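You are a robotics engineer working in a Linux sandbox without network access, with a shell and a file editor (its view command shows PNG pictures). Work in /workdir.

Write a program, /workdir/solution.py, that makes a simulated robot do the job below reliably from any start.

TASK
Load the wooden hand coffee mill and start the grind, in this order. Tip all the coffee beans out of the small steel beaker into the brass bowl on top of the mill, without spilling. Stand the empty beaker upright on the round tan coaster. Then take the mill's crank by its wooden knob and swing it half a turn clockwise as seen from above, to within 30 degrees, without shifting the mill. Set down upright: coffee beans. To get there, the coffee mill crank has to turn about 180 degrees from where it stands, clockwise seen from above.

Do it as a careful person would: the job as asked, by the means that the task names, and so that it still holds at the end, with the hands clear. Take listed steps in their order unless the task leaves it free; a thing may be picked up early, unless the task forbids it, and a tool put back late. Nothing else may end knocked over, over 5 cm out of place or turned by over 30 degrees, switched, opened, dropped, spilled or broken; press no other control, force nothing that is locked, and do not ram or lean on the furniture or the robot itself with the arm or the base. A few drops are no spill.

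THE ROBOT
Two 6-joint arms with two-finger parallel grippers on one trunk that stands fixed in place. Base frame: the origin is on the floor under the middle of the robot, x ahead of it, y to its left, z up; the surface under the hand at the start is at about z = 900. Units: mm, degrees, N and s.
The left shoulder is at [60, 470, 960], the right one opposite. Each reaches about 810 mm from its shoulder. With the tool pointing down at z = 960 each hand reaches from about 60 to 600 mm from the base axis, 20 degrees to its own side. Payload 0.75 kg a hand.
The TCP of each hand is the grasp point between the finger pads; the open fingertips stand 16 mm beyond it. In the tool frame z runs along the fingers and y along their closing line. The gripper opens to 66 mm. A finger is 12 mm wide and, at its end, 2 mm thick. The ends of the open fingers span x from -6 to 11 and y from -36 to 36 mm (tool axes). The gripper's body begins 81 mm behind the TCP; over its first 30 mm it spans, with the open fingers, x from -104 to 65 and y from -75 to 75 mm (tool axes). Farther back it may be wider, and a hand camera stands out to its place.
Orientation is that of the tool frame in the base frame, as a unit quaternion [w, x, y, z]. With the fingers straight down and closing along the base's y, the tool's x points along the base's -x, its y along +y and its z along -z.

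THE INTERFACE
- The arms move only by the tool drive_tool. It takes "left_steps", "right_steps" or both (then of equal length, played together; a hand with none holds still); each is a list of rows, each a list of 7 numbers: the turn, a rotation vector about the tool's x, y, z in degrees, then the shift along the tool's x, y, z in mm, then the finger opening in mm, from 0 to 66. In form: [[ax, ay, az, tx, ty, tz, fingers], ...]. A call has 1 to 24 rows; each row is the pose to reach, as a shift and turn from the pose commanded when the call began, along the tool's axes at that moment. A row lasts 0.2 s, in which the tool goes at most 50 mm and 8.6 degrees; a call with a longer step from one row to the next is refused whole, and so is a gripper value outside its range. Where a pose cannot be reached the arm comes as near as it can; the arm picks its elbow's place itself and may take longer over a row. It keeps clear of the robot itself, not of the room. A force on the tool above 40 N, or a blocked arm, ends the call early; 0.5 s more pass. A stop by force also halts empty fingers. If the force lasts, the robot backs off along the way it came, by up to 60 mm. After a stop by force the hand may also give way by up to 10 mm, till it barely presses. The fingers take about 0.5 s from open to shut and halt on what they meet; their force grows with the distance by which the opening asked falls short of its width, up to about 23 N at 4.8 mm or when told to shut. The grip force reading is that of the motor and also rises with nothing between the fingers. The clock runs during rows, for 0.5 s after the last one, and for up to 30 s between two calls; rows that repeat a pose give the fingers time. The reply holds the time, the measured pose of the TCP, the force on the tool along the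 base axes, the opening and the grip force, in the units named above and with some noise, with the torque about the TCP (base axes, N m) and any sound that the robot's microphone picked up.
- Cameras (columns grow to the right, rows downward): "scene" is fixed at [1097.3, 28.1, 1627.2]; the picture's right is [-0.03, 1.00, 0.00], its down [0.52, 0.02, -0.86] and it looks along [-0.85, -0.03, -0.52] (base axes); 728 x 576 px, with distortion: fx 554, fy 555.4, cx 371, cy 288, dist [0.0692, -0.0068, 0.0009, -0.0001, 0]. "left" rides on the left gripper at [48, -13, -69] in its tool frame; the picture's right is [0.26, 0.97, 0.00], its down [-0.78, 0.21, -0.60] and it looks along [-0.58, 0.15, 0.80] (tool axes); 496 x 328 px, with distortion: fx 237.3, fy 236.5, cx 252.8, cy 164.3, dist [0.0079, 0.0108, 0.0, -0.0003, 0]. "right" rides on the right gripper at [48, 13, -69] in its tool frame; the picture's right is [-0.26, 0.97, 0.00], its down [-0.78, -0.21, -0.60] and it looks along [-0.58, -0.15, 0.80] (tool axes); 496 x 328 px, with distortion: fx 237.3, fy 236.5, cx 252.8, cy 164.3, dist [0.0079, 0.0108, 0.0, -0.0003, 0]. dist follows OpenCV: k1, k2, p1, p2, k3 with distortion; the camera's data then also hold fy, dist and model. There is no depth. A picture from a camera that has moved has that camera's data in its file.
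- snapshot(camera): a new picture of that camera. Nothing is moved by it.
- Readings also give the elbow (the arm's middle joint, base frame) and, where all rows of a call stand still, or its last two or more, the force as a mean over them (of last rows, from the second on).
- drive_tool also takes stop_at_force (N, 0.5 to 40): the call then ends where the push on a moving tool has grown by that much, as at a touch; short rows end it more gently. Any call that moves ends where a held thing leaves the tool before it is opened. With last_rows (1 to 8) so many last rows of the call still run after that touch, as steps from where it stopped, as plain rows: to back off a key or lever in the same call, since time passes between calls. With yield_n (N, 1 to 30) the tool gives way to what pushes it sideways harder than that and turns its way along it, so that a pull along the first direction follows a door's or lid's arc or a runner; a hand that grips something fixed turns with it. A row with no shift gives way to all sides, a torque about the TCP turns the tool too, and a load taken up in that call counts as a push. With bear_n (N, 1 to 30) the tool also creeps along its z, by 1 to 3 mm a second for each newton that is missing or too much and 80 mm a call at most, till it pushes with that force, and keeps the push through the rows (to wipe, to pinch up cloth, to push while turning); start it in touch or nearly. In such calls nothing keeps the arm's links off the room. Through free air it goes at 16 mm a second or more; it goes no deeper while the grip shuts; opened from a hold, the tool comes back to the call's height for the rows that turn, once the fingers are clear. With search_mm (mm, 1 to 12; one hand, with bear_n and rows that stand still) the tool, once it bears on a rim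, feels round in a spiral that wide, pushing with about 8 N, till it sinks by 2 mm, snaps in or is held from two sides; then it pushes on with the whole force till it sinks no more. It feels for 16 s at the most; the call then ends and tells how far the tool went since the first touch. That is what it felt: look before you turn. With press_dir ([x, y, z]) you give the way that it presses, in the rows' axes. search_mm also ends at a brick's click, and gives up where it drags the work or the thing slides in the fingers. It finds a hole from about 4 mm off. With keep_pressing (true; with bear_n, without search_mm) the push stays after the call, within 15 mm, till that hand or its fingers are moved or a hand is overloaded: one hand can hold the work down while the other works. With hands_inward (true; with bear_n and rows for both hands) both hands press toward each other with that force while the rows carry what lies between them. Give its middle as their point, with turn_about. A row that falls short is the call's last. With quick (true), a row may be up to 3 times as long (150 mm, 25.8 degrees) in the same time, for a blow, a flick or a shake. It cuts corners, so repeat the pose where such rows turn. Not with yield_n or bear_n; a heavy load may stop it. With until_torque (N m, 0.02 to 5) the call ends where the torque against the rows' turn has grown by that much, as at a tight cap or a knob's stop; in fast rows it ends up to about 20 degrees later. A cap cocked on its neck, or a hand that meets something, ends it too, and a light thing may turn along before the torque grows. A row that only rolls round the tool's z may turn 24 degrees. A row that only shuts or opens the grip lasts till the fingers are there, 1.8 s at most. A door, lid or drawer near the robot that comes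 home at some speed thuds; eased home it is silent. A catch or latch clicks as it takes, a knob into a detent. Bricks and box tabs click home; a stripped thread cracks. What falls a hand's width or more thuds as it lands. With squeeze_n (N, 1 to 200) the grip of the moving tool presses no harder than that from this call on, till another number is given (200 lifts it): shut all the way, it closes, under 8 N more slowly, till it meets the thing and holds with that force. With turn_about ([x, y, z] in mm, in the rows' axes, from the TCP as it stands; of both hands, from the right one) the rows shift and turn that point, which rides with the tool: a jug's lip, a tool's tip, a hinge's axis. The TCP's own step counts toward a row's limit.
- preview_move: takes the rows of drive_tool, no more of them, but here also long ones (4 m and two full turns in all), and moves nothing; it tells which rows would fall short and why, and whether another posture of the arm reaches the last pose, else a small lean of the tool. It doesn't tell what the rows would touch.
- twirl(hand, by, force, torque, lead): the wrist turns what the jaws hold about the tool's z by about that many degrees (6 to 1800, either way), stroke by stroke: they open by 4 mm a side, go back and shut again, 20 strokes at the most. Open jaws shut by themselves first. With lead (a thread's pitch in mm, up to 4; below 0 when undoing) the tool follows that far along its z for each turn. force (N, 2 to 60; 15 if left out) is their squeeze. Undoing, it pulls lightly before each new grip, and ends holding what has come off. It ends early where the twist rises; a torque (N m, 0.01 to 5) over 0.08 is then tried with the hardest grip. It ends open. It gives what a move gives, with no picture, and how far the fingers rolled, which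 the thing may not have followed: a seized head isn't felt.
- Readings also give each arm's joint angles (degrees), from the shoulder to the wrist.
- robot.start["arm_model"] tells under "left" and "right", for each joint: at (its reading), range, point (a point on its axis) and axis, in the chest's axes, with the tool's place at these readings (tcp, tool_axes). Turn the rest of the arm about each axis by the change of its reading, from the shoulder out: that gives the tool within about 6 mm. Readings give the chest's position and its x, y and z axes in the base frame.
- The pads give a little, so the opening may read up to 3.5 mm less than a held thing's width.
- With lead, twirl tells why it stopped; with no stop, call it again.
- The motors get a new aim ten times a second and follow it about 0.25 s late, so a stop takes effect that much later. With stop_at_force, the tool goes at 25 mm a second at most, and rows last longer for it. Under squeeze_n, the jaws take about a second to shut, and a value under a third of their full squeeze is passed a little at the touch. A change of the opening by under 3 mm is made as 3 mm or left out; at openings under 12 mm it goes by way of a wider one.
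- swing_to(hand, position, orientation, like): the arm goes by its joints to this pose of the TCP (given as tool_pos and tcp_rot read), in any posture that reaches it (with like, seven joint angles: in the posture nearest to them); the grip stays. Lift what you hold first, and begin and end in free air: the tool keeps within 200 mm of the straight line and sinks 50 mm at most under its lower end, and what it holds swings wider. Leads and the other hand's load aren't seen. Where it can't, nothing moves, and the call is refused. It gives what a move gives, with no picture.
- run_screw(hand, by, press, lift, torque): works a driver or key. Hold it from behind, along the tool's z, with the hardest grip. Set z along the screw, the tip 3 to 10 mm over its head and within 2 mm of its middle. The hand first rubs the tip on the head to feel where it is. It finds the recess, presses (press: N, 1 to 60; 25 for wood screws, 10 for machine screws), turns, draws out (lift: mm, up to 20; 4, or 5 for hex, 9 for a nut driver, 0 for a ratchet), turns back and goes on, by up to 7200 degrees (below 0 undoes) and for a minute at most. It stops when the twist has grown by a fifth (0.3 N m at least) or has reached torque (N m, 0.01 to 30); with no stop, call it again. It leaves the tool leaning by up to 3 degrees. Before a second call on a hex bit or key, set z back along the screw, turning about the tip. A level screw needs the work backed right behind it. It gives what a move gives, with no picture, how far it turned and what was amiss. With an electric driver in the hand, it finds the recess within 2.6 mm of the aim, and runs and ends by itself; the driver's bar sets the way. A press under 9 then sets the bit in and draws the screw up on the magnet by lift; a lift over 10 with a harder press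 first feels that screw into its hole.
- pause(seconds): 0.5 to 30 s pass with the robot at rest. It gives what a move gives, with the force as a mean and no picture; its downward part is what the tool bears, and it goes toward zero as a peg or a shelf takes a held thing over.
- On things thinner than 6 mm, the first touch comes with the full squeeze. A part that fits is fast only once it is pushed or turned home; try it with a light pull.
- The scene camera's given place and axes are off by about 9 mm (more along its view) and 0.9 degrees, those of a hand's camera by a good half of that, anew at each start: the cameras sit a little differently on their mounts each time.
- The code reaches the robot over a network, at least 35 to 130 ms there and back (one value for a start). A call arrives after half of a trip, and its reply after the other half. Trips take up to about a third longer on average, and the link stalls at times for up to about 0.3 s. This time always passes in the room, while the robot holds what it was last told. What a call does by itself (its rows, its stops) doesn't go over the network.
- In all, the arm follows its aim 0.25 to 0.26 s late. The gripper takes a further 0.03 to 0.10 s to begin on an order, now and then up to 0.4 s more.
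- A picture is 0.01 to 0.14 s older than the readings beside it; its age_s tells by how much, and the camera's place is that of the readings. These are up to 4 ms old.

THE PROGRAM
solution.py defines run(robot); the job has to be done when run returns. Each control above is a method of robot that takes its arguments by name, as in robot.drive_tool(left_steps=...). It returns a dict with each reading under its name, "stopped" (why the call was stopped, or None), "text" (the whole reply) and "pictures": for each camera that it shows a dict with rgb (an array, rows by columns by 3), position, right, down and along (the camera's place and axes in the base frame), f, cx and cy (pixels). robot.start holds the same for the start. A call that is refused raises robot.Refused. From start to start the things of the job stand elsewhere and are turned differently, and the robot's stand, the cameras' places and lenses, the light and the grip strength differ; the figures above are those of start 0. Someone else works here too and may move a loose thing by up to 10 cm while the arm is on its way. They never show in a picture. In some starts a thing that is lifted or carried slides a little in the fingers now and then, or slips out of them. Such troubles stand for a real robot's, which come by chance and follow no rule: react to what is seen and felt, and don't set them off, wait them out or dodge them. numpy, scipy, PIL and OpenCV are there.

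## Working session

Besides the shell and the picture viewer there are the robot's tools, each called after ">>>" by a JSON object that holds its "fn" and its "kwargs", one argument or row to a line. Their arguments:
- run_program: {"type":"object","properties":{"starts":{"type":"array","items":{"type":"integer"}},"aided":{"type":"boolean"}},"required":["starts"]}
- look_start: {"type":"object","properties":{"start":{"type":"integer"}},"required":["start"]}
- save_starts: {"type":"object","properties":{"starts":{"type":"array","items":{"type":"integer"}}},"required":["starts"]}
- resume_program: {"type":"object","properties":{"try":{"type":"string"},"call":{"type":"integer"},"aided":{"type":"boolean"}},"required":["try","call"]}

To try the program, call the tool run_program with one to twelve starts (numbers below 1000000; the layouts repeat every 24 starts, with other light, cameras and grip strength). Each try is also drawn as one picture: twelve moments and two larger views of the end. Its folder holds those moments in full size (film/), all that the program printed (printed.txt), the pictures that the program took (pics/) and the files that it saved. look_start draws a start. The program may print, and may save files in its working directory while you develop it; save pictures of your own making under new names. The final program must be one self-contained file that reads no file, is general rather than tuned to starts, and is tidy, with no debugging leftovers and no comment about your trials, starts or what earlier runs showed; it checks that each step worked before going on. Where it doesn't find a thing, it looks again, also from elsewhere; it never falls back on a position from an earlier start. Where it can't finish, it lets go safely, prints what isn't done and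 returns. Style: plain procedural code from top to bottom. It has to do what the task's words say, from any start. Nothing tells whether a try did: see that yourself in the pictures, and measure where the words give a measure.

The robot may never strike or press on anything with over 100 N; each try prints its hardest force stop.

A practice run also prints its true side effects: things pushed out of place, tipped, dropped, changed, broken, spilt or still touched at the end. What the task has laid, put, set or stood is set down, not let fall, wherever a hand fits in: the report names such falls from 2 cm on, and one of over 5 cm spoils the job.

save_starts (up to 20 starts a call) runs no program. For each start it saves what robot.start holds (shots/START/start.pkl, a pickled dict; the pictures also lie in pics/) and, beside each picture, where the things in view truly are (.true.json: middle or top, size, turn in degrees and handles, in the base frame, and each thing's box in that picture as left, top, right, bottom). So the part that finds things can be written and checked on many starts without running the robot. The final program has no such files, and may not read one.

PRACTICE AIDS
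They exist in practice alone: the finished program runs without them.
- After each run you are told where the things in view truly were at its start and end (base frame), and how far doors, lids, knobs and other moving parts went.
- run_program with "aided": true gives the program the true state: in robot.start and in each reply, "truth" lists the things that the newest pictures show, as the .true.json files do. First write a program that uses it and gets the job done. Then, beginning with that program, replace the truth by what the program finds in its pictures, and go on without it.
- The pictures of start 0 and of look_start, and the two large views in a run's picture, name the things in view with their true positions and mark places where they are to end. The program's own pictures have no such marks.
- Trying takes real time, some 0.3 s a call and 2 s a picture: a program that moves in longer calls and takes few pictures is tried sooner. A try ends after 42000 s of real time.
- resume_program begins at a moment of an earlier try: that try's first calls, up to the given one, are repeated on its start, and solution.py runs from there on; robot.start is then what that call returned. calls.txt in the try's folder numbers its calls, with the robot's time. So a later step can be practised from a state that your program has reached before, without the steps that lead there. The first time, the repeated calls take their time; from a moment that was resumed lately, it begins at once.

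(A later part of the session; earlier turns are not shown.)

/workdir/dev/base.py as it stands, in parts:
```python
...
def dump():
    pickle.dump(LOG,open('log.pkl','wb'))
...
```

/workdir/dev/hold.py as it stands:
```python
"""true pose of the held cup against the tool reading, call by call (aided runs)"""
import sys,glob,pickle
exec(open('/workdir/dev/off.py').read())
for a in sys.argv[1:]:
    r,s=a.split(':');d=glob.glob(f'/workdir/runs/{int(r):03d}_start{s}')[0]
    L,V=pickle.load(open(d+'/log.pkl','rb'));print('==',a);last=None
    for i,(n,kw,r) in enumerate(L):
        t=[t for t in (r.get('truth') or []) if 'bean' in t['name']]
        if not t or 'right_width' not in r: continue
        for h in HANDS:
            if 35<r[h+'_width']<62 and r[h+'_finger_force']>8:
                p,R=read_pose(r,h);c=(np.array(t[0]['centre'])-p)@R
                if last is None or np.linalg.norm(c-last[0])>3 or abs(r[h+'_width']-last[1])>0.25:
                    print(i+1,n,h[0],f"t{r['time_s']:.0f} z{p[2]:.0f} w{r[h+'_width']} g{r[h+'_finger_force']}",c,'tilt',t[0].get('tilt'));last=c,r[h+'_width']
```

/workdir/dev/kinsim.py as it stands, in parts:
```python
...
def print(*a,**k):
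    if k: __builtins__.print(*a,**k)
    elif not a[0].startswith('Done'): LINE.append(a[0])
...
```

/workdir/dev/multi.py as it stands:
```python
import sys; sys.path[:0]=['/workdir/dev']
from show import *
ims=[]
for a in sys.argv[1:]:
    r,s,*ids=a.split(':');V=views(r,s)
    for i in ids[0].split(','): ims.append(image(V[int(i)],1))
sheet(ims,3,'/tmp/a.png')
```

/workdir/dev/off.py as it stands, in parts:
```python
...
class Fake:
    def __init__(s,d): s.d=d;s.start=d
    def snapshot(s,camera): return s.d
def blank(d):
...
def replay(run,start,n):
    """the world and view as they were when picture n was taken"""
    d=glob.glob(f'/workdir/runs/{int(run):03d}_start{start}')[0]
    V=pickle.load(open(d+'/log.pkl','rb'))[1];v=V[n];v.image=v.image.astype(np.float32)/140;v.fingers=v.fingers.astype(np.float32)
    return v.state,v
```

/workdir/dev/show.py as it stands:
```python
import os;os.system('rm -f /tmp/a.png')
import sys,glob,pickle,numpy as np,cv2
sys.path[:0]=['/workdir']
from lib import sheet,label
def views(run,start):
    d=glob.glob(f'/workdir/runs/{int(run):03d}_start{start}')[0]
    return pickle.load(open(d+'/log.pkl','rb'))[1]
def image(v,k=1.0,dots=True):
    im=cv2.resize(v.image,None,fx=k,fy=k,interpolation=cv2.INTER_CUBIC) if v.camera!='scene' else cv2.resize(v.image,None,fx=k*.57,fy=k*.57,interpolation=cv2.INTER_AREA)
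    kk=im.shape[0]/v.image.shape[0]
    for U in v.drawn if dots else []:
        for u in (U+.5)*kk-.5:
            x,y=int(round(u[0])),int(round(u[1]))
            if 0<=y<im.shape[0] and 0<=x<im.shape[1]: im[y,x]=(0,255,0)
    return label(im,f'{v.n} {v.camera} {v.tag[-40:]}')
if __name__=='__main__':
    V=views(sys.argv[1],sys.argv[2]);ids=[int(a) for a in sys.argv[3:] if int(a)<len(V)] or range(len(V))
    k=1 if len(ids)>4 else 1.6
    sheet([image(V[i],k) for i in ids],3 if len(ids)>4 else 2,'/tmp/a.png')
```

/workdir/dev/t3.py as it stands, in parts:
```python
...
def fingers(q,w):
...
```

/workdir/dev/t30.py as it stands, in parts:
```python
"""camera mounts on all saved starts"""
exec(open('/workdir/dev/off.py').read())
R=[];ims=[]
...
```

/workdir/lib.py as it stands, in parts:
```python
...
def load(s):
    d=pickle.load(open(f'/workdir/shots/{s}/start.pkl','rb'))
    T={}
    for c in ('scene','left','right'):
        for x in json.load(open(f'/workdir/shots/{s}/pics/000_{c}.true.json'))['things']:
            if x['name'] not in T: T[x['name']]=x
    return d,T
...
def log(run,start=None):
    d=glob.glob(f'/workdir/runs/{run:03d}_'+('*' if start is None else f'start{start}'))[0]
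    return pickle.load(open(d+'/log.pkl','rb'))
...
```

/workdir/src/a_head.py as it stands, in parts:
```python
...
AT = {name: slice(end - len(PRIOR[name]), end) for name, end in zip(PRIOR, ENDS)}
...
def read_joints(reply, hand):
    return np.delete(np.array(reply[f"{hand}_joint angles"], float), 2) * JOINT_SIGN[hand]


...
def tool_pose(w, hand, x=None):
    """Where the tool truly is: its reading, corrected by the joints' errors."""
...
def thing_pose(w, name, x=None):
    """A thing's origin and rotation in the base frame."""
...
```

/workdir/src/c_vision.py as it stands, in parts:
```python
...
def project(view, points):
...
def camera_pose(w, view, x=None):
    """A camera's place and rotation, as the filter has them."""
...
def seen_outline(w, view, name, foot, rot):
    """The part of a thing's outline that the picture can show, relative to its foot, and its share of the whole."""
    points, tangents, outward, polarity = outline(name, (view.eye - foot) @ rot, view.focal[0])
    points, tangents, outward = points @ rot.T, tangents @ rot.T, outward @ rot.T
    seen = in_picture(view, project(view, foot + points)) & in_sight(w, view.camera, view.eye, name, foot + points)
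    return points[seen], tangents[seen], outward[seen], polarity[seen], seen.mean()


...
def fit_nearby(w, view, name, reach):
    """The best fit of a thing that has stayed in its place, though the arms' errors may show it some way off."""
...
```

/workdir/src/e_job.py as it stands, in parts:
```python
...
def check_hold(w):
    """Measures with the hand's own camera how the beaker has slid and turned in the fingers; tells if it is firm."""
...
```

```bash
cd /workdir && python dev/hold.py 17:0 19:0 19:2 19:6 20:10 20:12 20:15 20:18 20:19 21:18 18:1 21:25 2>&1 | cut -c1-90; python dev/multi.py 21:1:8,9 21:23:5,6,7,9
```

```text
== 17:0
22 drive_tool r t32 z943 w54.7 g23.1 [ 0.3 15.6  0.2] tilt 0
23 drive_tool r t33 z959 w54.4 g22.9 [ 0.2 14.1  0. ] tilt 1
24 drive_tool r t35 z998 w50.2 g23.3 [46.4 10.  17.3] tilt 21
25 swing_to r t38 z1066 w50.2 g22.5 [47.2  6.7 16.7] tilt 21
26 swing_to r t40 z1042 w50.2 g22.5 [52.6 -0.2 17.8] tilt 4
27 swing_to r t41 z1081 w50.2 g22.8 [59.3  3.6 21. ] tilt 21
31 drive_tool r t50 z1088 w50.2 g22.7 [47.1 -3.  17.1] tilt 33
34 drive_tool r t56 z1090 w50.2 g22.7 [44.8 -6.3 13.5] tilt 55
== 19:0
22 drive_tool r t30 z942 w54.4 g23.1 [-0.3 15.5  0.5] tilt 0
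23 drive_tool r t32 z960 w55.7 g22.5 [12.9 14.1  5.3] tilt 12
24 drive_tool r t34 z994 w56.3 g23.5 [29.2 11.3 14.2] tilt 12
49 drive_tool r t66 z942 w54.4 g23.0 [-0.1 16.5 -0.1] tilt 0
51 drive_tool r t70 z994 w56.0 g22.4 [27.6 10.6 10.5] tilt 9
56 drive_tool r t76 z984 w56.0 g23.1 [28.6 14.4  9.5] tilt 1
72 drive_tool r t101 z943 w54.4 g23.0 [ 0.5 15.1  0.5] tilt 0
74 drive_tool r t104 z993 w54.4 g23.7 [ 0.3 12.1  0.4] tilt 1
77 swing_to r t108 z1066 w53.1 g20.6 [-0.2  9.2 -5.5] tilt 2
78 swing_to r t110 z1041 w53.1 g20.3 [ 3.9  3.7 -3. ] tilt 18
79 swing_to r t111 z1082 w53.1 g20.0 [10.6  6.2  3.1] tilt 1
85 drive_tool r t122 z1086 w53.1 g20.3 [-0.1  1.1 -2.4] tilt 45
90 drive_tool r t128 z1089 w53.1 g20.0 [-2.9 -2.5 -7.6] tilt 70
98 drive_tool r t140 z1094 w53.1 g19.9 [ -1.7  -5.2 -11.2] tilt 94
101 drive_tool r t144 z1102 w53.1 g19.7 [ -0.1  -7.8 -13.2] tilt 108
104 drive_tool r t151 z1108 w53.1 g19.6 [  4.8  -8.6 -15.7] tilt 130
107 drive_tool r t158 z1090 w52.5 g18.7 [-5.2 -2.2 -9.5] tilt 71
108 drive_tool r t160 z1088 w52.5 g18.5 [-3.1  1.  -4.8] tilt 47
111 drive_tool r t166 z1080 w51.5 g21.0 [ 5.   6.7 -1.7] tilt 4
113 swing_to r t169 z1198 w51.5 g20.9 [ 3.   3.7 -1.6] tilt 4
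114 swing_to r t172 z1301 w51.5 g22.1 [-6.6  6.5 -8.1] tilt 2
115 swing_to r t174 z1002 w51.5 g21.6 [ -5.3  17.5 -14.7] tilt 4
127 drive_tool r t186 z953 w51.5 g21.7 [ -3.6  20.6 -15.2] tilt 1
== 19:2
26 drive_tool r t34 z946 w54.5 g33.1 [ -3.3 -10.9  13.9] tilt 0
28 drive_tool r t37 z1001 w54.5 g33.1 [  0.2 -10.7  13.3] tilt 1
33 swing_to r t44 z1059 w54.4 g33.2 [  5.3 -10.3  10.1] tilt 28
34 swing_to r t45 z1200 w54.1 g32.4 [ 9.5 -6.8  7.6] tilt 2
35 swing_to r t48 z1068 w54.2 g31.9 [-4.2 -5.4  0.4] tilt 2
41 drive_tool r t58 z1096 w53.8 g31.5 [ 8.8 -1.   4. ] tilt 43
46 drive_tool r t66 z1104 w53.8 g31.4 [11.   1.1  7.9] tilt 70
52 pause r t74 z1108 w53.9 g31.3 [9.8 3.4 9.8] tilt 82
57 drive_tool r t82 z1120 w53.8 g30.7 [ 6.3  5.7 12.3] tilt 108
60 drive_tool r t88 z1127 w53.8 g30.7 [ 2.1  8.2 13.6] tilt 130
63 drive_tool r t95 z1103 w53.2 g28.4 [7.5 0.9 5.6] tilt 69
64 drive_tool r t98 z1095 w53.2 g29.0 [ 6.2 -0.8  1.7] tilt 44
67 drive_tool r t103 z1065 w53.2 g29.1 [-6.6 -5.  -3.8] tilt 0
69 swing_to r t108 z1198 w53.2 g28.6 [ 5.3 -8.2  3.1] tilt 1
70 swing_to r t109 z1213 w53.2 g28.8 [  6.4 -10.6   0.3] tilt 0
71 swing_to r t111 z1014 w53.2 g28.1 [  1.5 -19.9   7.6] tilt 0
91 drive_tool r t133 z952 w53.2 g28.2 [ -1.1 -21.3   7.2] tilt 0
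== 19:6
32 drive_tool r t40 z948 w54.5 g32.8 [ 8.1  8.  -6.3] tilt 0
39 swing_to r t50 z1035 w54.4 g32.8 [ 1.1  7.7 -1.4] tilt 36
41 swing_to r t54 z1083 w52.6 g27.1 [11.8  6.1  3. ] tilt 3
47 drive_tool r t64 z1087 w52.6 g27.0 [-2.9  1.9 -2.2] tilt 46
52 drive_tool r t71 z1090 w52.6 g27.4 [-8.  -1.7 -7.5] tilt 70
57 drive_tool r t78 z1092 w52.6 g26.8 [ -8.4  -3.8 -10.2] tilt 82
60 drive_tool r t83 z1095 w52.6 g26.8 [ -7.3  -6.3 -12.3] tilt 94
63 drive_tool r t88 z1104 w52.6 g27.2 [ -6.4  -8.5 -15.5] tilt 108
66 drive_tool r t94 z1110 w52.6 g27.1 [ -1.8 -11.6 -18.3] tilt 130
69 drive_tool r t102 z1089 w52.6 g27.1 [-7.9 -1.7 -7.7] tilt 70
70 drive_tool r t104 z1086 w52.6 g27.0 [-3.7  1.6 -2.1] tilt 46
73 drive_tool r t109 z1082 w52.6 g26.7 [12.1  6.3  3.1] tilt 1
76 swing_to r t116 z1193 w52.6 g27.5 [-2.5 11.2 -1.8] tilt 1
77 swing_to r t117 z1001 w52.6 g27.0 [-0.5 23.3 -4.6] tilt 1
78 pause r t118 z1001 w52.6 g27.3 [-1.  19.5 -3.6] tilt 1
80 swing_to r t121 z1002 w52.6 g26.9 [-1.5 16.4 -3.9] tilt 1
== 20:10
22 drive_tool r t31 z942 w54.8 g19.9 [ 1.4 -4.2 -5.5] tilt 0
30 swing_to r t42 z998 w54.8 g20.1 [ 5.2 -5.6 -4.5] tilt 12
38 drive_tool r t58 z1086 w54.8 g19.9 [ 3.5 -0.1 -3.6] tilt 45
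43 drive_tool r t66 z1097 w53.3 g17.4 [ 2.2  2.3 -6.7] tilt 68
44 pause r t67 z1097 w53.6 g17.5 [ 2.2  1.9 -6. ] tilt 68
48 drive_tool r t74 z1099 w53.3 g17.9 [ 2.7  2.7 -5.6] tilt 82
49 pause r t76 z1099 w53.6 g17.6 [ 1.8  2.7 -5.7] tilt 82
51 drive_tool r t79 z1105 w53.3 g17.3 [ 2.   3.4 -5.8] tilt 94
52 pause r t81 z1105 w53.6 g17.2 [ 2.   3.5 -5.7] tilt 94
54 drive_tool r t84 z1116 w53.3 g18.0 [ 2.2  3.4 -5.4] tilt 108
55 pause r t86 z1116 w53.6 g17.1 [ 2.1  2.4 -5.7] tilt 108
57 drive_tool r t90 z1121 w53.3 g17.2 [ 2.2  2.6 -4.9] tilt 130
64 drive_tool r t106 z1067 w53.3 g17.3 [ 4.4 -4.4 -8.4] tilt 1
66 swing_to r t112 z1180 w52.9 g16.0 [  2.4   2.2 -10.3] tilt 2
67 swing_to r t113 z1203 w52.9 g16.1 [ 1.1  5.9 -8.1] tilt 2
68 swing_to r t114 z1008 w52.9 g16.4 [ 6.4  7.5 -9.1] tilt 2
== 20:12
26 drive_tool r t36 z947 w54.7 g27.9 [ 0.2 -7.7  8.9] tilt 0
27 drive_tool r t37 z968 w55.9 g27.9 [12.3 -7.9 15.1] tilt 8
32 swing_to r t45 z1016 w55.9 g27.6 [16.5 -5.6 11.3] tilt 31
34 swing_to r t49 z1079 w54.7 g28.3 [ 6.9 -3.8  0.1] tilt 4
40 drive_tool r t60 z1097 w54.7 g28.1 [14.9 -0.5  5.1] tilt 45
45 drive_tool r t68 z1105 w54.3 g27.1 [14.   1.4  7.6] tilt 67
46 pause r t69 z1106 w54.7 g27.7 [14.6  1.5  7.6] tilt 67
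48 drive_tool r t74 z1072 w54.3 g26.9 [ 6.2 -3.6 -0.7] tilt 1
49 swing_to r t77 z1070 w54.7 g27.4 [ 5.2 -3.3 -0.9] tilt 0
50 swing_to r t79 z999 w54.3 g27.6 [ 4.4 -3.8 -1.8] tilt 1
51 pause r t80 z1000 w54.7 g27.5 [ 4.8 -3.8 -1.6] tilt 1
61 drive_tool r t91 z945 w54.3 g27.9 [ 4.5 -5.  -2.1] tilt 0
79 drive_tool r t116 z949 w55.1 g27.9 [ 1.7 -7.6  9.7] tilt 0
85 swing_to r t125 z1044 w55.1 g27.8 [ 4.9 -6.8  6.8] tilt 33
86 swing_to r t127 z1193 w54.7 g26.9 [ 5.1 -7.1  3.6] tilt 3
87 swing_to r t130 z1066 w54.7 g27.4 [-2.  -4.2 -3.4] tilt 3
93 drive_tool r t141 z1088 w54.7 g27.8 [ 6.  -1.3  0.5] tilt 45
98 drive_tool r t149 z1104 w54.7 g27.4 [8.3 0.3 3.9] tilt 70
106 drive_tool r t162 z1113 w54.7 g26.9 [8.5 3.1 7.6] tilt 94
112 drive_tool r t172 z1127 w54.7 g27.0 [ 4.7  6.6 12.4] tilt 129
115 drive_tool r t180 z1102 w54.3 g26.4 [8.7 0.6 3.7] tilt 73
116 drive_tool r t182 z1093 w54.0 g25.6 [ 5.4 -1.2 -2. ] tilt 51
119 drive_tool r t186 z1068 w54.0 g25.4 [-2.2 -4.  -5.4] tilt 8
121 swing_to r t192 z1271 w54.0 g25.2 [ 5.1 -6.5  1.3] tilt 8
122 swing_to r t195 z1211 w54.0 g25.6 [ 4.2 -9.5  8.5] tilt 8
123 swing_to r t196 z1009 w54.0 g25.5 [  1.6 -11.3   8.2] tilt 8
153 drive_tool l t238 z947 w54.7 g27.6 [4.  5.1 1.3] tilt 0
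158 swing_to l t245 z1116 w56.2 g27.9 [29.1  2.5  6.2] tilt 3
177 drive_tool l t269 z978 w55.9 g28.0 [28.6  3.7  5.2] tilt 0
== 20:15
23 drive_tool r t32 z948 w54.8 g28.2 [ 1.1 -6.   9.8] tilt 0
29 swing_to r t41 z1046 w54.8 g28.2 [ 5.2 -7.   7.6] tilt 34
30 swing_to r t43 z1194 w54.8 g27.9 [ 8.6 -8.4  6.7] tilt 1
31 swing_to r t45 z1066 w54.8 g28.2 [ 0.6 -4.1  1.6] tilt 1
38 drive_tool r t58 z1094 w54.1 g26.6 [ 7.3 -2.   5. ] tilt 42
43 drive_tool r t66 z1104 w54.1 g26.7 [10.8  1.4  9. ] tilt 70
51 drive_tool r t79 z1110 w54.1 g26.6 [ 9.8  5.5 10.9] tilt 94
54 drive_tool r t84 z1119 w54.1 g26.2 [ 8.3  7.5 13.2] tilt 108
57 drive_tool r t90 z1127 w54.1 g26.9 [ 4.5 10.1 14.5] tilt 129
60 drive_tool r t98 z1101 w53.7 g24.9 [5.5 1.3 7.2] tilt 69
61 drive_tool r t100 z1092 w53.7 g25.1 [ 3.1 -1.8  4.2] tilt 45
64 drive_tool r t105 z1065 w53.2 g23.7 [-10.3  -3.5  -1.5] tilt 3
67 swing_to r t110 z1211 w53.2 g23.9 [-3.8 -8.9 -0.2] tilt 4
68 swing_to r t112 z1010 w52.8 g22.7 [ -7.5 -10.6  -0.9] tilt 5
== 20:18
24 drive_tool r t37 z937 w54.4 g20.5 [-3.3 15.  -5.6] tilt 0
26 drive_tool r t40 z990 w55.9 g19.9 [19.  12.6  6.2] tilt 9
51 drive_tool r t71 z936 w54.6 g20.1 [-5. 15. -4.] tilt 0
53 drive_tool r t74 z990 w53.2 g17.8 [-5.1 14.  -9. ] tilt 1
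57 swing_to r t80 z1028 w53.2 g16.8 [-2.1  3.1 -2.3] tilt 34
58 swing_to r t82 z1195 w53.2 g17.5 [8.3 7.8 4.9] tilt 1
59 swing_to r t85 z1085 w53.2 g17.4 [14.7  9.8 11.4] tilt 1
65 drive_tool r t97 z1098 w53.2 g17.6 [1.2 6.8 5.6] tilt 45
70 drive_tool r t105 z1096 w53.2 g16.9 [-4.2 -0.1  0.3] tilt 70
75 drive_tool r t113 z1096 w53.2 g17.3 [-4.8 -3.3 -1.1] tilt 82
78 drive_tool r t118 z1097 w53.2 g17.2 [-5.  -6.4 -4. ] tilt 94
81 drive_tool r t124 z1105 w53.2 g16.9 [ -4.2 -10.4  -6.2] tilt 108
84 drive_tool r t130 z1107 w53.2 g17.6 [ -0.1 -16.3  -8.9] tilt 130
87 drive_tool r t137 z1092 w53.2 g17.6 [-4.5 -0.2 -0.2] tilt 74
88 drive_tool r t140 z1096 w52.0 g19.9 [-3.   7.2  2.7] tilt 46
91 drive_tool r t144 z1084 w52.0 g19.4 [10.3 10.6  8.6] tilt 4
94 swing_to r t152 z1126 w51.1 g17.7 [ 0.8  9.2 -1.8] tilt 4
95 swing_to r t153 z1005 w51.1 g18.0 [ 2.  15.5 -3.3] tilt 5
101 drive_tool r t160 z968 w51.1 g17.5 [ 2.5 18.7 -4.1] tilt 1
136 drive_tool l t212 z939 w54.4 g19.7 [-2.6  6.8 -3.2] tilt 0
159 drive_tool l t241 z947 w54.3 g19.8 [-1.1  9.1 -4.5] tilt 0
== 20:19
58 drive_tool r t83 z944 w54.0 g32.9 [ 1.6 13.5 -1.2] tilt 0
69 drive_tool r t99 z961 w54.0 g33.6 [ 1.7 15.2  1.3] tilt 0
71 drive_tool r t101 z945 w53.6 g30.8 [ 1.6 14.7 -0.7] tilt 1
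91 drive_tool l t131 z943 w54.0 g33.5 [ 0.5  3.9 -0.7] tilt 0
97 swing_to l t139 z1018 w54.0 g33.5 [ 2.5 -0.1 -2.1] tilt 14
99 swing_to l t142 z1080 w53.3 g30.1 [9.1 2.2 0.1] tilt 2
105 drive_tool l t154 z1094 w53.3 g30.5 [ 6.6  0.4 -3.1] tilt 45
115 drive_tool l t170 z1096 w53.3 g30.5 [ 6.7 -2.7 -5.8] tilt 82
124 drive_tool l t185 z1112 w53.3 g31.0 [ 9.4 -4.8 -6.8] tilt 129
127 drive_tool l t192 z1099 w53.3 g30.5 [ 7.4 -1.7 -5.3] tilt 70
128 drive_tool l t195 z1097 w53.3 g30.8 [ 6.6  0.7 -3. ] tilt 45
131 drive_tool l t198 z1084 w53.3 g30.4 [ 9.   2.2 -0.6] tilt 1
149 drive_tool l t222 z965 w53.3 g30.2 [11.6  4.  -1.2] tilt 1
== 21:18
27 drive_tool r t38 z936 w54.4 g19.7 [-4.  15.8 -4.8] tilt 0
32 swing_to r t45 z1039 w54.4 g20.5 [-5.4 12.1 -4. ] tilt 1
33 swing_to r t47 z1031 w54.4 g19.8 [-2.5  1.9  2.3] tilt 33
34 swing_to r t49 z1198 w53.2 g17.1 [8.7 7.3 4.4] tilt 2
35 swing_to r t51 z1087 w52.2 g19.8 [11.7 10.   8.1] tilt 6
41 drive_tool r t62 z1094 w52.2 g19.6 [-1.   8.7  3.4] tilt 45
46 drive_tool r t69 z1095 w52.2 g19.4 [-6.8  1.8 -1.3] tilt 70
51 drive_tool r t77 z1096 w52.2 g19.5 [-7.3 -1.7 -3.6] tilt 82
54 drive_tool r t82 z1099 w52.2 g19.3 [-8.  -5.1 -5.9] tilt 94
57 drive_tool r t87 z1106 w52.2 g20.1 [-7.  -9.1 -8.1] tilt 108
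60 drive_tool r t93 z1109 w52.2 g20.0 [ -3.1 -15.3 -10.8] tilt 130
63 drive_tool r t100 z1095 w50.9 g16.6 [-14.4   4.1  -5.5] tilt 71
64 drive_tool r t103 z1096 w50.9 g16.6 [-10.    9.9  -1.3] tilt 47
67 drive_tool r t108 z1075 w50.5 g16.3 [ 1.2 14.5  3.8] tilt 2
69 swing_to r t113 z1076 w50.1 g19.6 [-5.9 13.3 -2.2] tilt 13
70 swing_to r t114 z1122 w50.1 g19.4 [-5.6 13.  -5.3] tilt 1
71 swing_to r t116 z1052 w50.1 g19.9 [-6.4 15.8 -6.1] tilt 1
76 drive_tool r t121 z988 w50.1 g19.7 [-5.3 18.6 -6.3] tilt 0
98 drive_tool l t156 z941 w54.8 g19.5 [-0.2  7.7 -3.4] tilt 0
100 drive_tool l t159 z994 w55.8 g19.6 [17.   5.6  7.7] tilt 30
104 swing_to l t164 z1022 w55.8 g19.9 [20.6 -2.   8.8] tilt 0
== 18:1
45 drive_tool r t60 z948 w54.3 g29.0 [ 4.4 -3.2  2.9] tilt 0
49 swing_to r t67 z1030 w53.5 g27.3 [ 5.1 -2.3  0. ] tilt 9
61 drive_tool r t91 z1105 w53.5 g26.9 [8.1 0.2 1.2] tilt 97
66 drive_tool r t107 z1085 w53.5 g26.8 [ 5.6 -1.5 -1.5] tilt 45
73 swing_to r t121 z999 w53.5 g27.1 [ 2.7 -1.9 -1.6] tilt 6
74 drive_tool r t123 z952 w52.6 g24.4 [ 1.6 -1.6 -4.6] tilt 9
95 drive_tool l t154 z951 w54.8 g29.1 [ 4.6 -1.1 10.2] tilt 0
== 21:25
25 drive_tool r t33 z948 w54.3 g33.0 [ 4.2 -3.6  2.9] tilt 0
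33 swing_to r t44 z1069 w54.3 g32.9 [ 3.4 -1.  -0.3] tilt 1
47 pause r t64 z1099 w54.3 g33.1 [ 5.8 -0.4  1.5] tilt 70
58 drive_tool r t83 z1116 w54.3 g33.2 [5.9 1.4 4.4] tilt 130
61 drive_tool r t90 z1096 w54.3 g32.6 [ 6.  -0.9  1.3] tilt 70
65 drive_tool r t97 z1071 w54.3 g33.0 [ 3.2 -0.9  0.2] tilt 1
74 drive_tool r t109 z1003 w54.3 g33.2 [ 3.5 -2.8  3. ] tilt 0
```

View /tmp/a.png

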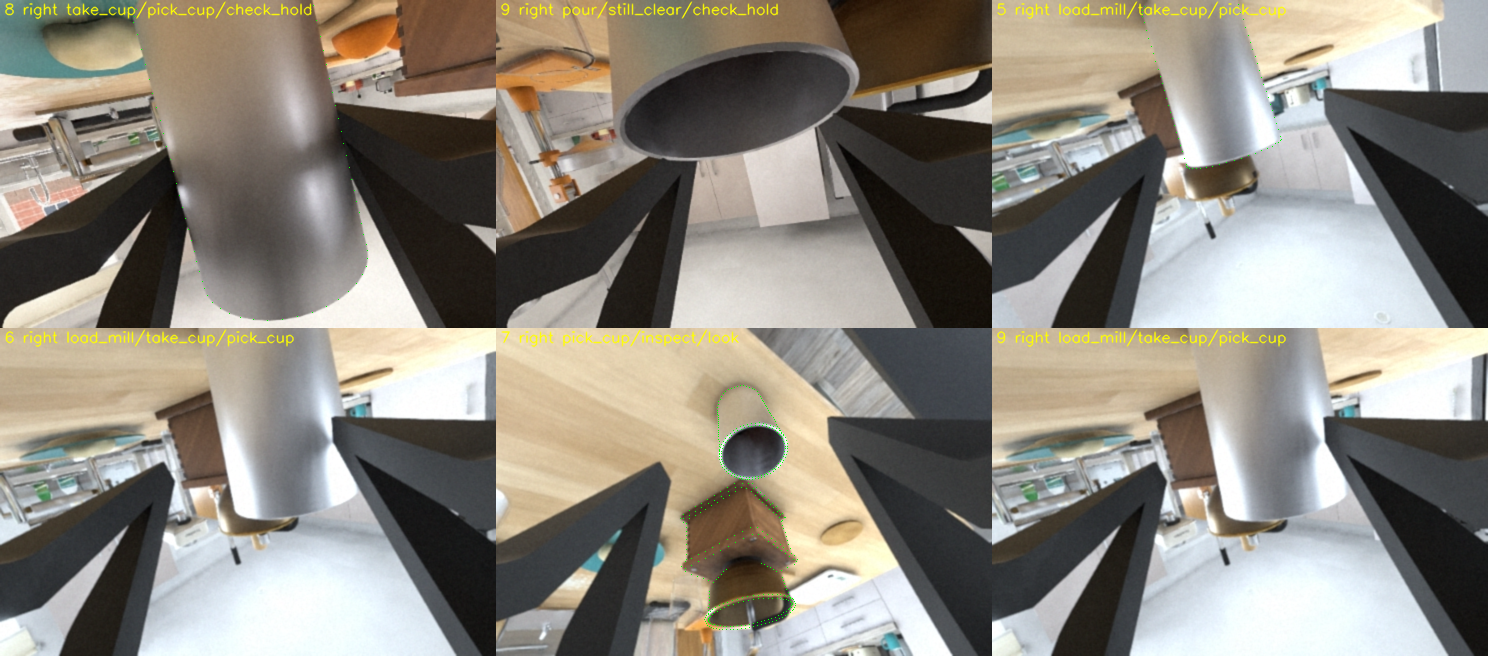

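```bash
cd /workdir && cat > dev/t31.py <<'EOF'
exec(open('/workdir/dev/off.py').read())
ims=[]
for a in sys.argv[1:]:
    r,s,n=a.split(':');w,v=replay(r,s,int(n))
    def big(x):
        v.eye,v.rot=camera_pose(w,v,x);foot,rot=thing_pose(w,'cup',x)
        im=cv2.resize(np.clip(v.image*140,0,255).astype(np.uint8),None,fx=1.5,fy=1.5,interpolation=cv2.INTER_CUBIC)
        for u in project(v,foot+seen_outline(w,v,'cup',foot,rot)[0]): cv2.circle(im,(int(round(u[0]*1.5+.25)),int(round(u[1]*1.5+.25))),1,(0,255,0),-1)
        return im
    ims.append(big(w.x))
    if w.holder:
        _a=adopt;R=[]
        def adopt(w,name,res): R.append(res);return False
        check_hold.__globals__['snapshot']=lambda w,c:v
        check_hold(w);res=R[0];adopt=_a
    else: res=fit_nearby(w,v,'cup',20)
    print(a,res.quality,res.share,res.surprise,res.error,res.x[AT['grasp']]);ims.append(big(res.x))
cv2.imwrite('/tmp/a.png',np.vstack([np.hstack(ims[i:i+2]) for i in range(0,len(ims),2)])[...,::-1])
EOF
python dev/t31.py 21:23:6 21:1:9
```

```text
21:23:6 0.29609878905047693 0.7142857142857143 0.2715401579999819 [-0.1 -0.1  0.2 -0.7  0.3  0.1] [0. 0. 0. 0. 0. 0.]
21:1:9 0.4839705121219113 0.7457627118644068 4.965593949542051 [ 0.3 -3.2 -1.2  4.6 -2.   1.5] [  1.8 -24.5  -2.7  43.7  -1.7  17.9]
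```

View /tmp/a.png

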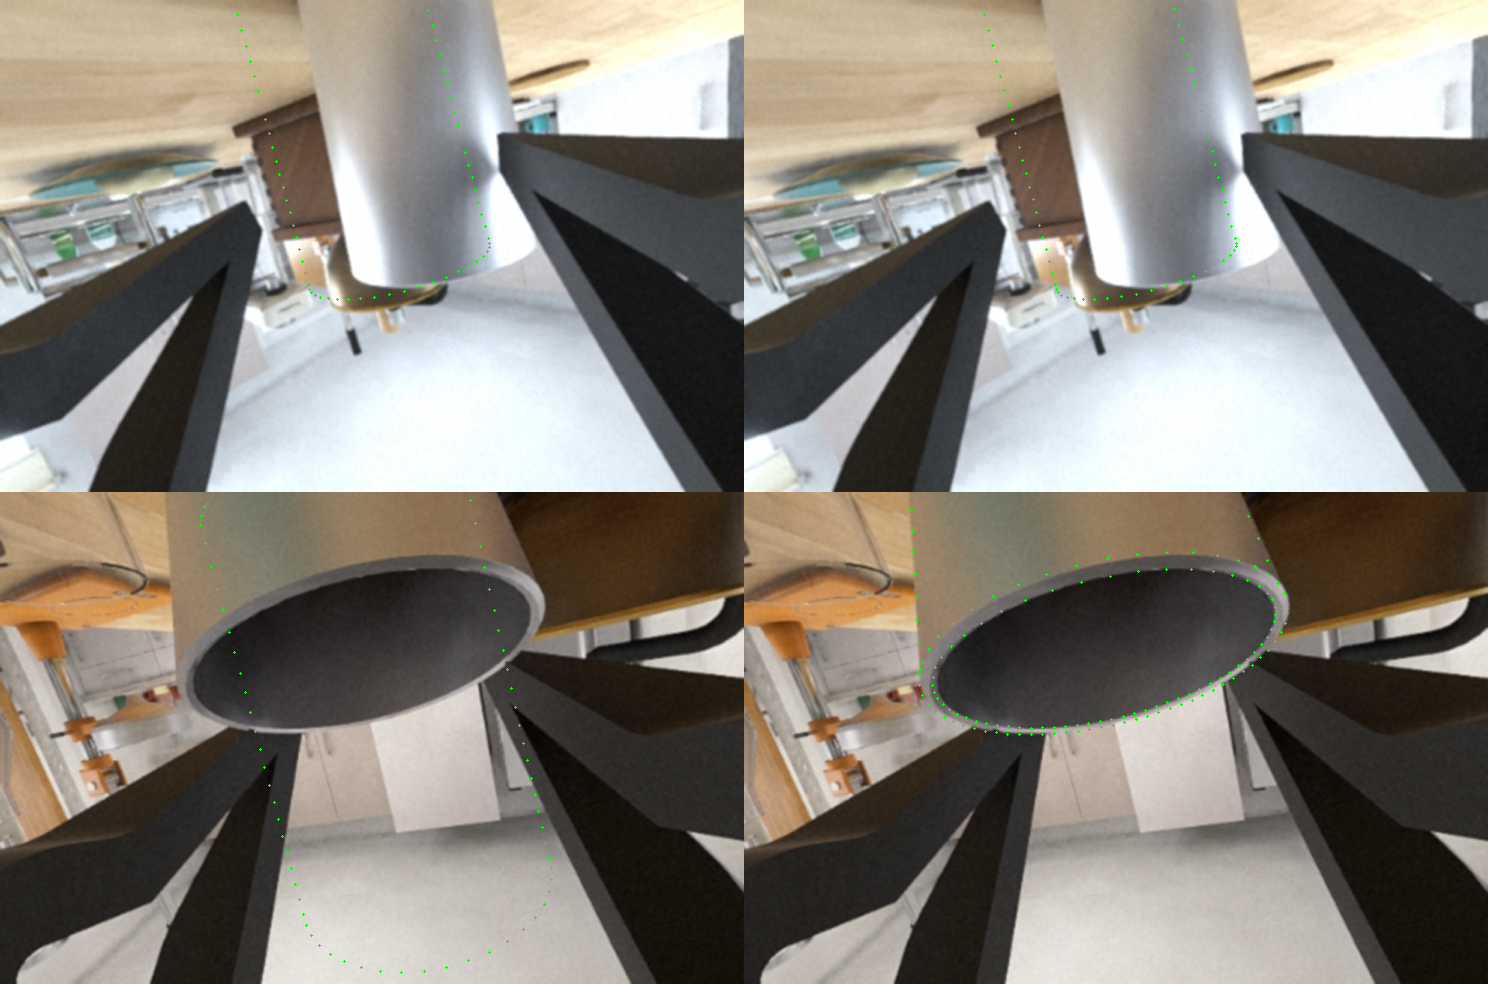

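```bash
cd /workdir && cat > dev/t32.py <<'EOF'
exec(open('/workdir/dev/off.py').read())
np.set_printoptions(precision=2,suppress=True,linewidth=170)
r,s=sys.argv[1].split(':')
for n in map(int,sys.argv[2:]):
    w,v=replay(r,s,n);h=v.camera
    print(n,v.tag,'q',read_joints(w.reply,h),'aim',w.arms[h].aim,'err',w.x[AT[h+' joints']],'sd',np.sqrt(np.diag(w.cov)[AT[h+' joints']]))
    at=AT[h+' joints'];w.cov[at,at]+=np.diag([2,1,1,3,2,3])**2
    res=fit_nearby(w,v,'cup',30);print('     loose fit',round(res.quality,2),round(res.surprise),'shift in tool',res.error[3:]@tool_pose(w,h)[1],'turn',res.error[:3]@tool_pose(w,h)[1],'joints',res.x[at]-w.x[at])
EOF
python dev/t32.py 21:23 4 5 6 7 8 9 10 11 12 13 14 15; python dev/t31.py 21:23:5 21:23:8
```

```text
4 pick_cup/inspect/look q [ 45.9 -15.7 101.4   6.8  82.9  -7.3] aim [ 45.9  -15.51 101.2    6.77  83.25  -7.09] err [0. 0. 0. 0. 0. 0.] sd [1.03 0.61 0.7  2.22 1.82 4.02]
     loose fit 0.84 2 shift in tool [ 4.2  -2.93  1.89] turn [-0.69  1.64  4.  ] joints [ 0.7  -0.61  0.57 -0.63 -1.49 -3.2 ]
5 load_mill/take_cup/pick_cup q [ 50.  -23.7 157.4  -1.3 -19.9   4.4] aim [ 50.14 -23.76 157.29   0.66 -19.45   2.64] err [ 0.6  -0.21  0.03 -0.66 -0.89 -2.64] sd [0.76 0.45 0.45 0.65 0.67 1.24]
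     loose fit 0.79 3 shift in tool [ -0.84 -15.68   4.07] turn [ 2.07  0.68 -0.8 ] joints [ 2.07 -0.57  0.97 -0.14 -1.06  1.71]
6 load_mill/take_cup/pick_cup q [ 48.9 -14.8 152.6   3.2 -23.6  -0.6] aim [ 48.97 -14.71 152.9    3.74 -23.7   -1.17] err [ 2.59 -0.16  0.34 -2.   -1.67 -0.08] sd [0.44 0.45 0.43 0.45 0.46 0.65]
     loose fit 0.7 2 shift in tool [ 2.18 18.38 -1.94] turn [-2.23 -0.02  0.91] joints [-2.41  0.23 -0.52  0.02  0.27 -1.85]
7 pick_cup/inspect/look q [ 43.6 -14.3  99.6   8.7  84.8  -6.9] aim [ 43.46 -14.08  99.75   8.75  84.76  -6.91] err [ 2.59 -0.16  0.34 -2.   -1.67 -0.08] sd [0.51 0.46 0.44 0.59 0.58 0.81]
     loose fit 0.84 1 shift in tool [2.94 2.43 1.46] turn [ 0.06  0.86 -0.39] joints [-0.57 -0.37  0.29  0.23 -0.57 -0.17]
8 load_mill/take_cup/pick_cup q [ 48.6 -23.  156.5  -0.4 -18.7   2.2] aim [ 48.8  -22.95 156.57   2.08 -18.72   0.06] err [ 2.37 -0.19  0.27 -2.08 -1.98 -0.06] sd [0.48 0.45 0.44 0.48 0.47 0.82]
     loose fit 0.77 0 shift in tool [-2.08 -1.07  1.79] turn [ 0.09 -0.22 -0.29] joints [ 0.14 -0.33  0.32  0.1   0.21  0.25]
9 load_mill/take_cup/pick_cup q [ 48.6 -14.6 152.5   1.6 -23.7   0.3] aim [ 48.74 -14.64 152.79   2.25 -23.45  -0.29] err [ 2.51 -0.21  0.43 -2.08 -1.92  0.16] sd [0.32 0.45 0.42 0.43 0.4  0.63]
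     loose fit 0.83 2 shift in tool [-1.   16.34  0.53] turn [-1.93 -0.3   1.11] joints [-2.13 -0.09  0.   -0.08  0.36 -1.84]
10 pick_cup/inspect/look q [ 43.7 -13.9  99.3   8.9  85.3  -7.4] aim [ 43.63 -14.02  99.65   8.83  85.    -7.15] err [ 2.51 -0.21  0.43 -2.08 -1.92  0.16] sd [0.42 0.46 0.44 0.58 0.53 0.79]
     loose fit 0.84 0 shift in tool [2.31 0.13 1.77] turn [ 0.18  0.71 -0.08] joints [-0.33 -0.38  0.2   0.3  -0.37 -0.25]
11 load_mill/take_cup/pick_cup q [ 48.7 -23.2 156.4   0.4 -18.2   1.4] aim [ 48.81 -22.81 156.46   2.   -18.62  -0.05] err [ 2.43 -0.27  0.34 -2.   -2.11  0.05] sd [0.44 0.45 0.44 0.45 0.45 0.76]
     loose fit 0.81 0 shift in tool [-2.16 -0.82  0.96] turn [ 0.16 -0.02  0.33] joints [ 0.1  -0.06  0.4  -0.16 -0.27 -0.14]
12 load_mill/take_cup/pick_cup q [ 48.7 -14.4 152.5   1.9 -23.7   0.4] aim [ 48.69 -14.6  152.78   2.04 -23.43   0.07] err [ 2.52 -0.29  0.48 -2.1  -1.94 -0.02] sd [0.31 0.45 0.43 0.43 0.39 0.62]
     loose fit 0.83 1 shift in tool [-1.21 16.38  0.59] turn [-1.97 -0.24  0.94] joints [-2.13 -0.05  0.07 -0.    0.22 -1.74]
13 pick_cup/inspect/look q [ 43.6 -14.1  99.5   9.   85.   -7.1] aim [ 43.64 -13.97  99.64   8.86  85.02  -6.97] err [ 2.52 -0.29  0.48 -2.1  -1.94 -0.02] sd [0.41 0.46 0.44 0.58 0.52 0.79]
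     loose fit 0.82 0 shift in tool [2.27 0.48 1.38] turn [ 0.12  0.7  -0.02] joints [-0.32 -0.36  0.25  0.24 -0.43 -0.29]
14 load_mill/take_cup/pick_cup q [ 48.7 -22.9 156.4   0.8 -18.6   1.1] aim [ 48.81 -22.78 156.42   2.06 -18.58  -0.02] err [ 2.43 -0.31  0.4  -2.06 -2.15  0.02] sd [0.43 0.45 0.44 0.45 0.44 0.75]
     loose fit 0.8 0 shift in tool [-2.11 -0.97  1.21] turn [ 0.1  -0.21 -0.15] joints [ 0.13 -0.18  0.28  0.05  0.12  0.16]
15 load_mill/take_cup/pick_cup q [ 48.7 -14.6 152.4   1.6 -23.2   0. ] aim [ 48.73 -14.56 152.73   2.15 -23.38  -0.22] err [ 2.55 -0.35  0.55 -2.08 -2.    0.17] sd [0.3  0.45 0.43 0.43 0.38 0.61]
     loose fit 0.65 2 shift in tool [-3.41 15.66  2.04] turn [-1.83 -0.49  1.18] joints [-2.05 -0.26  0.39 -0.14  0.36 -1.83]
21:23:5 0.7856312921753907 0.7857142857142857 13.310134800782285 [-1.4 -1.  -2.4 14.7 -6.7 -0.9] [0. 0. 0. 0. 0. 0.]
21:23:8 0.7612739195261151 0.7619047619047619 2.3269658319987574 [-0.  -0.3 -0.   2.2  1.2  1.2] [0. 0. 0. 0. 0. 0.]
```

View /tmp/a.png

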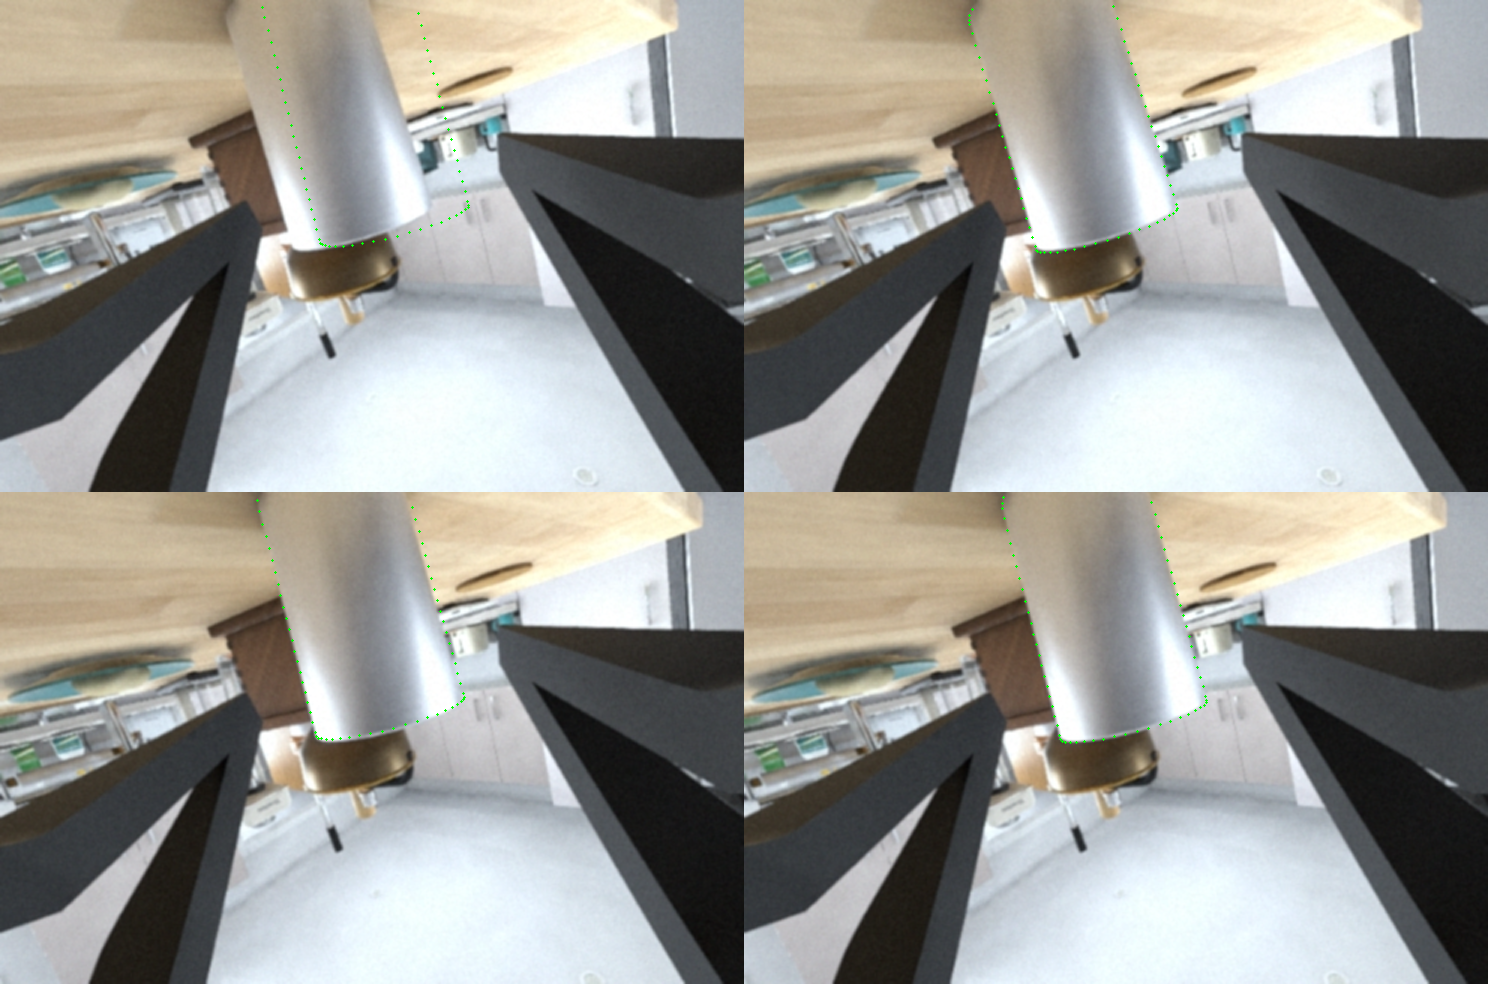

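```bash
cd /workdir && cat > dev/t33.py <<'EOF'
"""jumps between close pictures"""
exec(open('/workdir/dev/off.py').read())
from multiprocessing import Pool
def job(d):
    out=[];V=pickle.load(open(d+'/log.pkl','rb'))[1]
    for k,v in enumerate(V):
        name='cup' if v.tag.endswith('/pick_cup') else 'crank' if v.tag.endswith('/stroke') else None
        if not name or k>60: continue
        w=v.state;v.image=v.image.astype(np.float32)/140;v.fingers=v.fingers.astype(np.float32);h=v.camera
        at=AT[h+' joints'];w.cov[at,at]+=np.diag([1.5,.3,.3,1.5,1,1.5])**2
        res=fit_nearby(w,v,name,32)
        if res.quality<.55: continue
        R=tool_pose(w,h)[1];q=read_joints(w.reply,h);q0=read_joints(V[k-1].state.reply,h)
        out.append((name,V[k-1].tag==v.tag,(res.error[3:]@R),(res.error[:3]@R)[2],q,q-q0,f"{d.split('/')[-1]}:{k}{h[0]}"))
    return out
D=[d for d in sorted(glob.glob('/workdir/runs/0[1-9]*_start*')) if int(d.split('/')[-1][:3]) in eval(sys.argv[1])]
with Pool(2) as p: R=sum(p.map(job,D),[])
pickle.dump(R,open('/tmp/jumps.pkl','wb'))
for name in ('cup','crank'):
  for second in (False,True):
    r=sorted([a for a in R if a[0]==name and a[1]==second],key=lambda a:-abs(a[2][1]))
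    print(name,'second' if second else 'first',len(r),'lateral pct',np.percentile([abs(a[2][1]) for a in r],[50,75,90,97]))
    seen=set()
    for a in r[:30]:
        key=a[6].split(':')[0]
        if key in seen or len(seen)>6: continue
        seen.add(key);print('   ',a[6],a[2],'roll %.1f'%a[3],'q',a[4].round(0),'dq',a[5])
EOF
OMP_NUM_THREADS=1 OPENBLAS_NUM_THREADS=1 python dev/t33.py 17,18,19,20,21
```

```text
cup first 72 lateral pct [ 1.8  6.1  9.8 12.2]
    020_start11:6r [-5.2 15.9 -4.1] roll 3.3 q [  8. -22. 156.  -1. -22.  -3.] dq [   3.4   -9.4   57.4   -8.6 -104.1    4.4]
    021_start23:5r [ -0.9 -15.8   4.1] roll -0.9 q [ 50. -24. 157.  -1. -20.   4.] dq [   4.1   -8.    56.    -8.1 -102.8   11.7]
    018_start1:6r [-9.3 12.3  4.4] roll 2.3 q [ 30.   3. 130.   0. -20.   0.] dq [   2.9  -12.4   65.7   -7.  -108.5    4.8]
    021_start1:6r [-9.5 11.7  5. ] roll 2.0 q [ 31.   3. 130.   0. -20.   1.] dq [   2.9  -12.    65.    -6.7 -107.8    5.3]
    018_start7:5r [-3.2 11.1 -4.4] roll 1.9 q [ 22.  -2. 136.  -2. -22.  -4.] dq [   4.1   -9.1   60.6   -9.1 -108.2    1.2]
    020_start13:6r [-3.  10.8 -3. ] roll 1.7 q [ 20.  -7. 143.  -1. -22.  -3.] dq [   5.7   -7.    58.3   -8.1 -107.2    3.6]
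    019_start0:5r [-0.7 -9.9  0.7] roll -0.0 q [ 47. -21. 155.   1. -20.   2.] dq [   4.9   -8.2   56.9   -6.4 -103.3   10.2]
cup second 68 lateral pct [ 0.5 15.5 16.3 16.6]
    021_start23:6r [-0.6 17.4  0.7] roll 0.9 q [ 49. -15. 153.   3. -24.  -1.] dq [-1.1  8.9 -4.8  4.5 -3.7 -5. ]
    020_start19:15r [-0.8  9.1  0.4] roll 0.4 q [ 36. -16. 154.   3. -24.  -3.] dq [ 0.7  8.  -3.7  3.4 -4.8 -3.7]
    019_start0:14r [-0.2  4.7  0.3] roll -0.0 q [ 45. -14. 152.   2. -25.   1.] dq [-0.3  8.1 -3.4 -0.5 -4.9  1.3]
    017_start0:6r [-0.5  4.4  0.6] roll -0.1 q [ 46. -13. 152.   3. -24.   0.] dq [-1.   8.2 -3.8  1.5 -4.5 -1.6]
    018_start7:17l [-0.8  0.9  1.5] roll 0.5 q [-50.   1. 133.   2. -20.   2.] dq [ 0.1  6.3 -4.8  0.7 -1.  -0.4]
    020_start11:7r [0.1 0.6 0.1] roll -0.6 q [ 11. -16. 154.   4. -27.  -3.] dq [ 3.1  6.9 -2.7  5.3 -5.7 -0.1]
    020_start14:8r [0.1 0.6 0. ] roll 0.0 q [ 69.  13. 118. -57.  95. 140.] dq [-2.8 -0.4  3.1 -3.  -3.7  2.7]
crank first 135 lateral pct [ 0.9  1.5  2.3 21.7]
    018_start7:25r [17.7 22.7 -6.6] roll -0.9 q [ 56.   5.  68. -22.  75.  32.] dq [  2.5  -5.8   9.8   3.2  -2.2 173.2]
    020_start12:39r [2.3 5.  5.2] roll -0.2 q [ 46.  15.  62.  17.  53. -24.] dq [   4.8    9.4   -3.1   -3.7  -23.  -132.7]
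    018_start1:26r [0.1 3.6 2.7] roll -0.4 q [ 56.  15.  82. -69.  21.  76.] dq [ 13.5   1.7  25.8 -77.7 -49.  -73.5]
    021_start20:25l [ 3.2 -2.8 -1.6] roll -0.6 q [-50.  24.  68.  62.  31. -68.] dq [-13.5   2.8  15.5  94.3 -28.   32.2]
    019_start6:28r [ 1.7 -2.5  2.3] roll -1.0 q [ 35.  14.  61.  12.  62. -11.] dq [  -1.2   -1.     9.3  -10.6  -26.8 -109.6]
    017_start3:17r [ 1.2 -2.4  1.6] roll 1.6 q [ 49.  16.  77. -52.  26.  50.] dq [  5.5  -0.6  25.3 -56.2 -46.2 -94.9]
    018_start6:20r [ 0.9 -2.1  2.7] roll -0.9 q [ 35.  14.  60.  12.  63. -11.] dq [  -1.2   -1.7   10.1  -11.4  -27.  -109.2]
crank second 128 lateral pct [0.2 0.3 0.5 0.7]
    021_start9:36r [ 1.4  1.5 -1.4] roll -0.2 q [ 47.  23.  71. -60.  24.  65.] dq [-0.9  5.2 -6.9  5.5  0.1 -5.5]
    020_start20:40l [0.3 0.8 2.5] roll -0.1 q [-49.  35.  56.  69.  33. -75.] dq [ 1.5  5.8 -9.2 -4.7 -0.5  5.5]
    020_start12:43r [-0.3 -0.8  0.8] roll -0.5 q [47. 16. 62. -3. 54.  1.] dq [-0.4  3.7 -1.9  0.4 -1.9 -0.4]
    020_start9:47l [-0.2 -0.7  1.3] roll 0.3 q [-46.  26.  64.  38.  29. -45.] dq [ 1.   5.6 -7.  -3.5  0.5  3.9]
    020_start10:25r [-0.3 -0.7  0.3] roll 0.2 q [ 27.  38.  51.  74.  48. -77.] dq [ 2.4  5.1 -7.6 -3.2 -2.   4.5]
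    021_start20:26l [ 0.7  0.7 -1.3] roll -0.3 q [-48.  30.  60.  57.  31. -64.] dq [ 1.3  5.6 -8.2 -5.  -0.1  5. ]
    019_start6:26r [-0.8 -0.6  2.8] roll 0.9 q [ 38.  24.  53.  23.  59. -24.] dq [ 0.8  4.2 -2.6 -0.3 -1.3  0.3]
```

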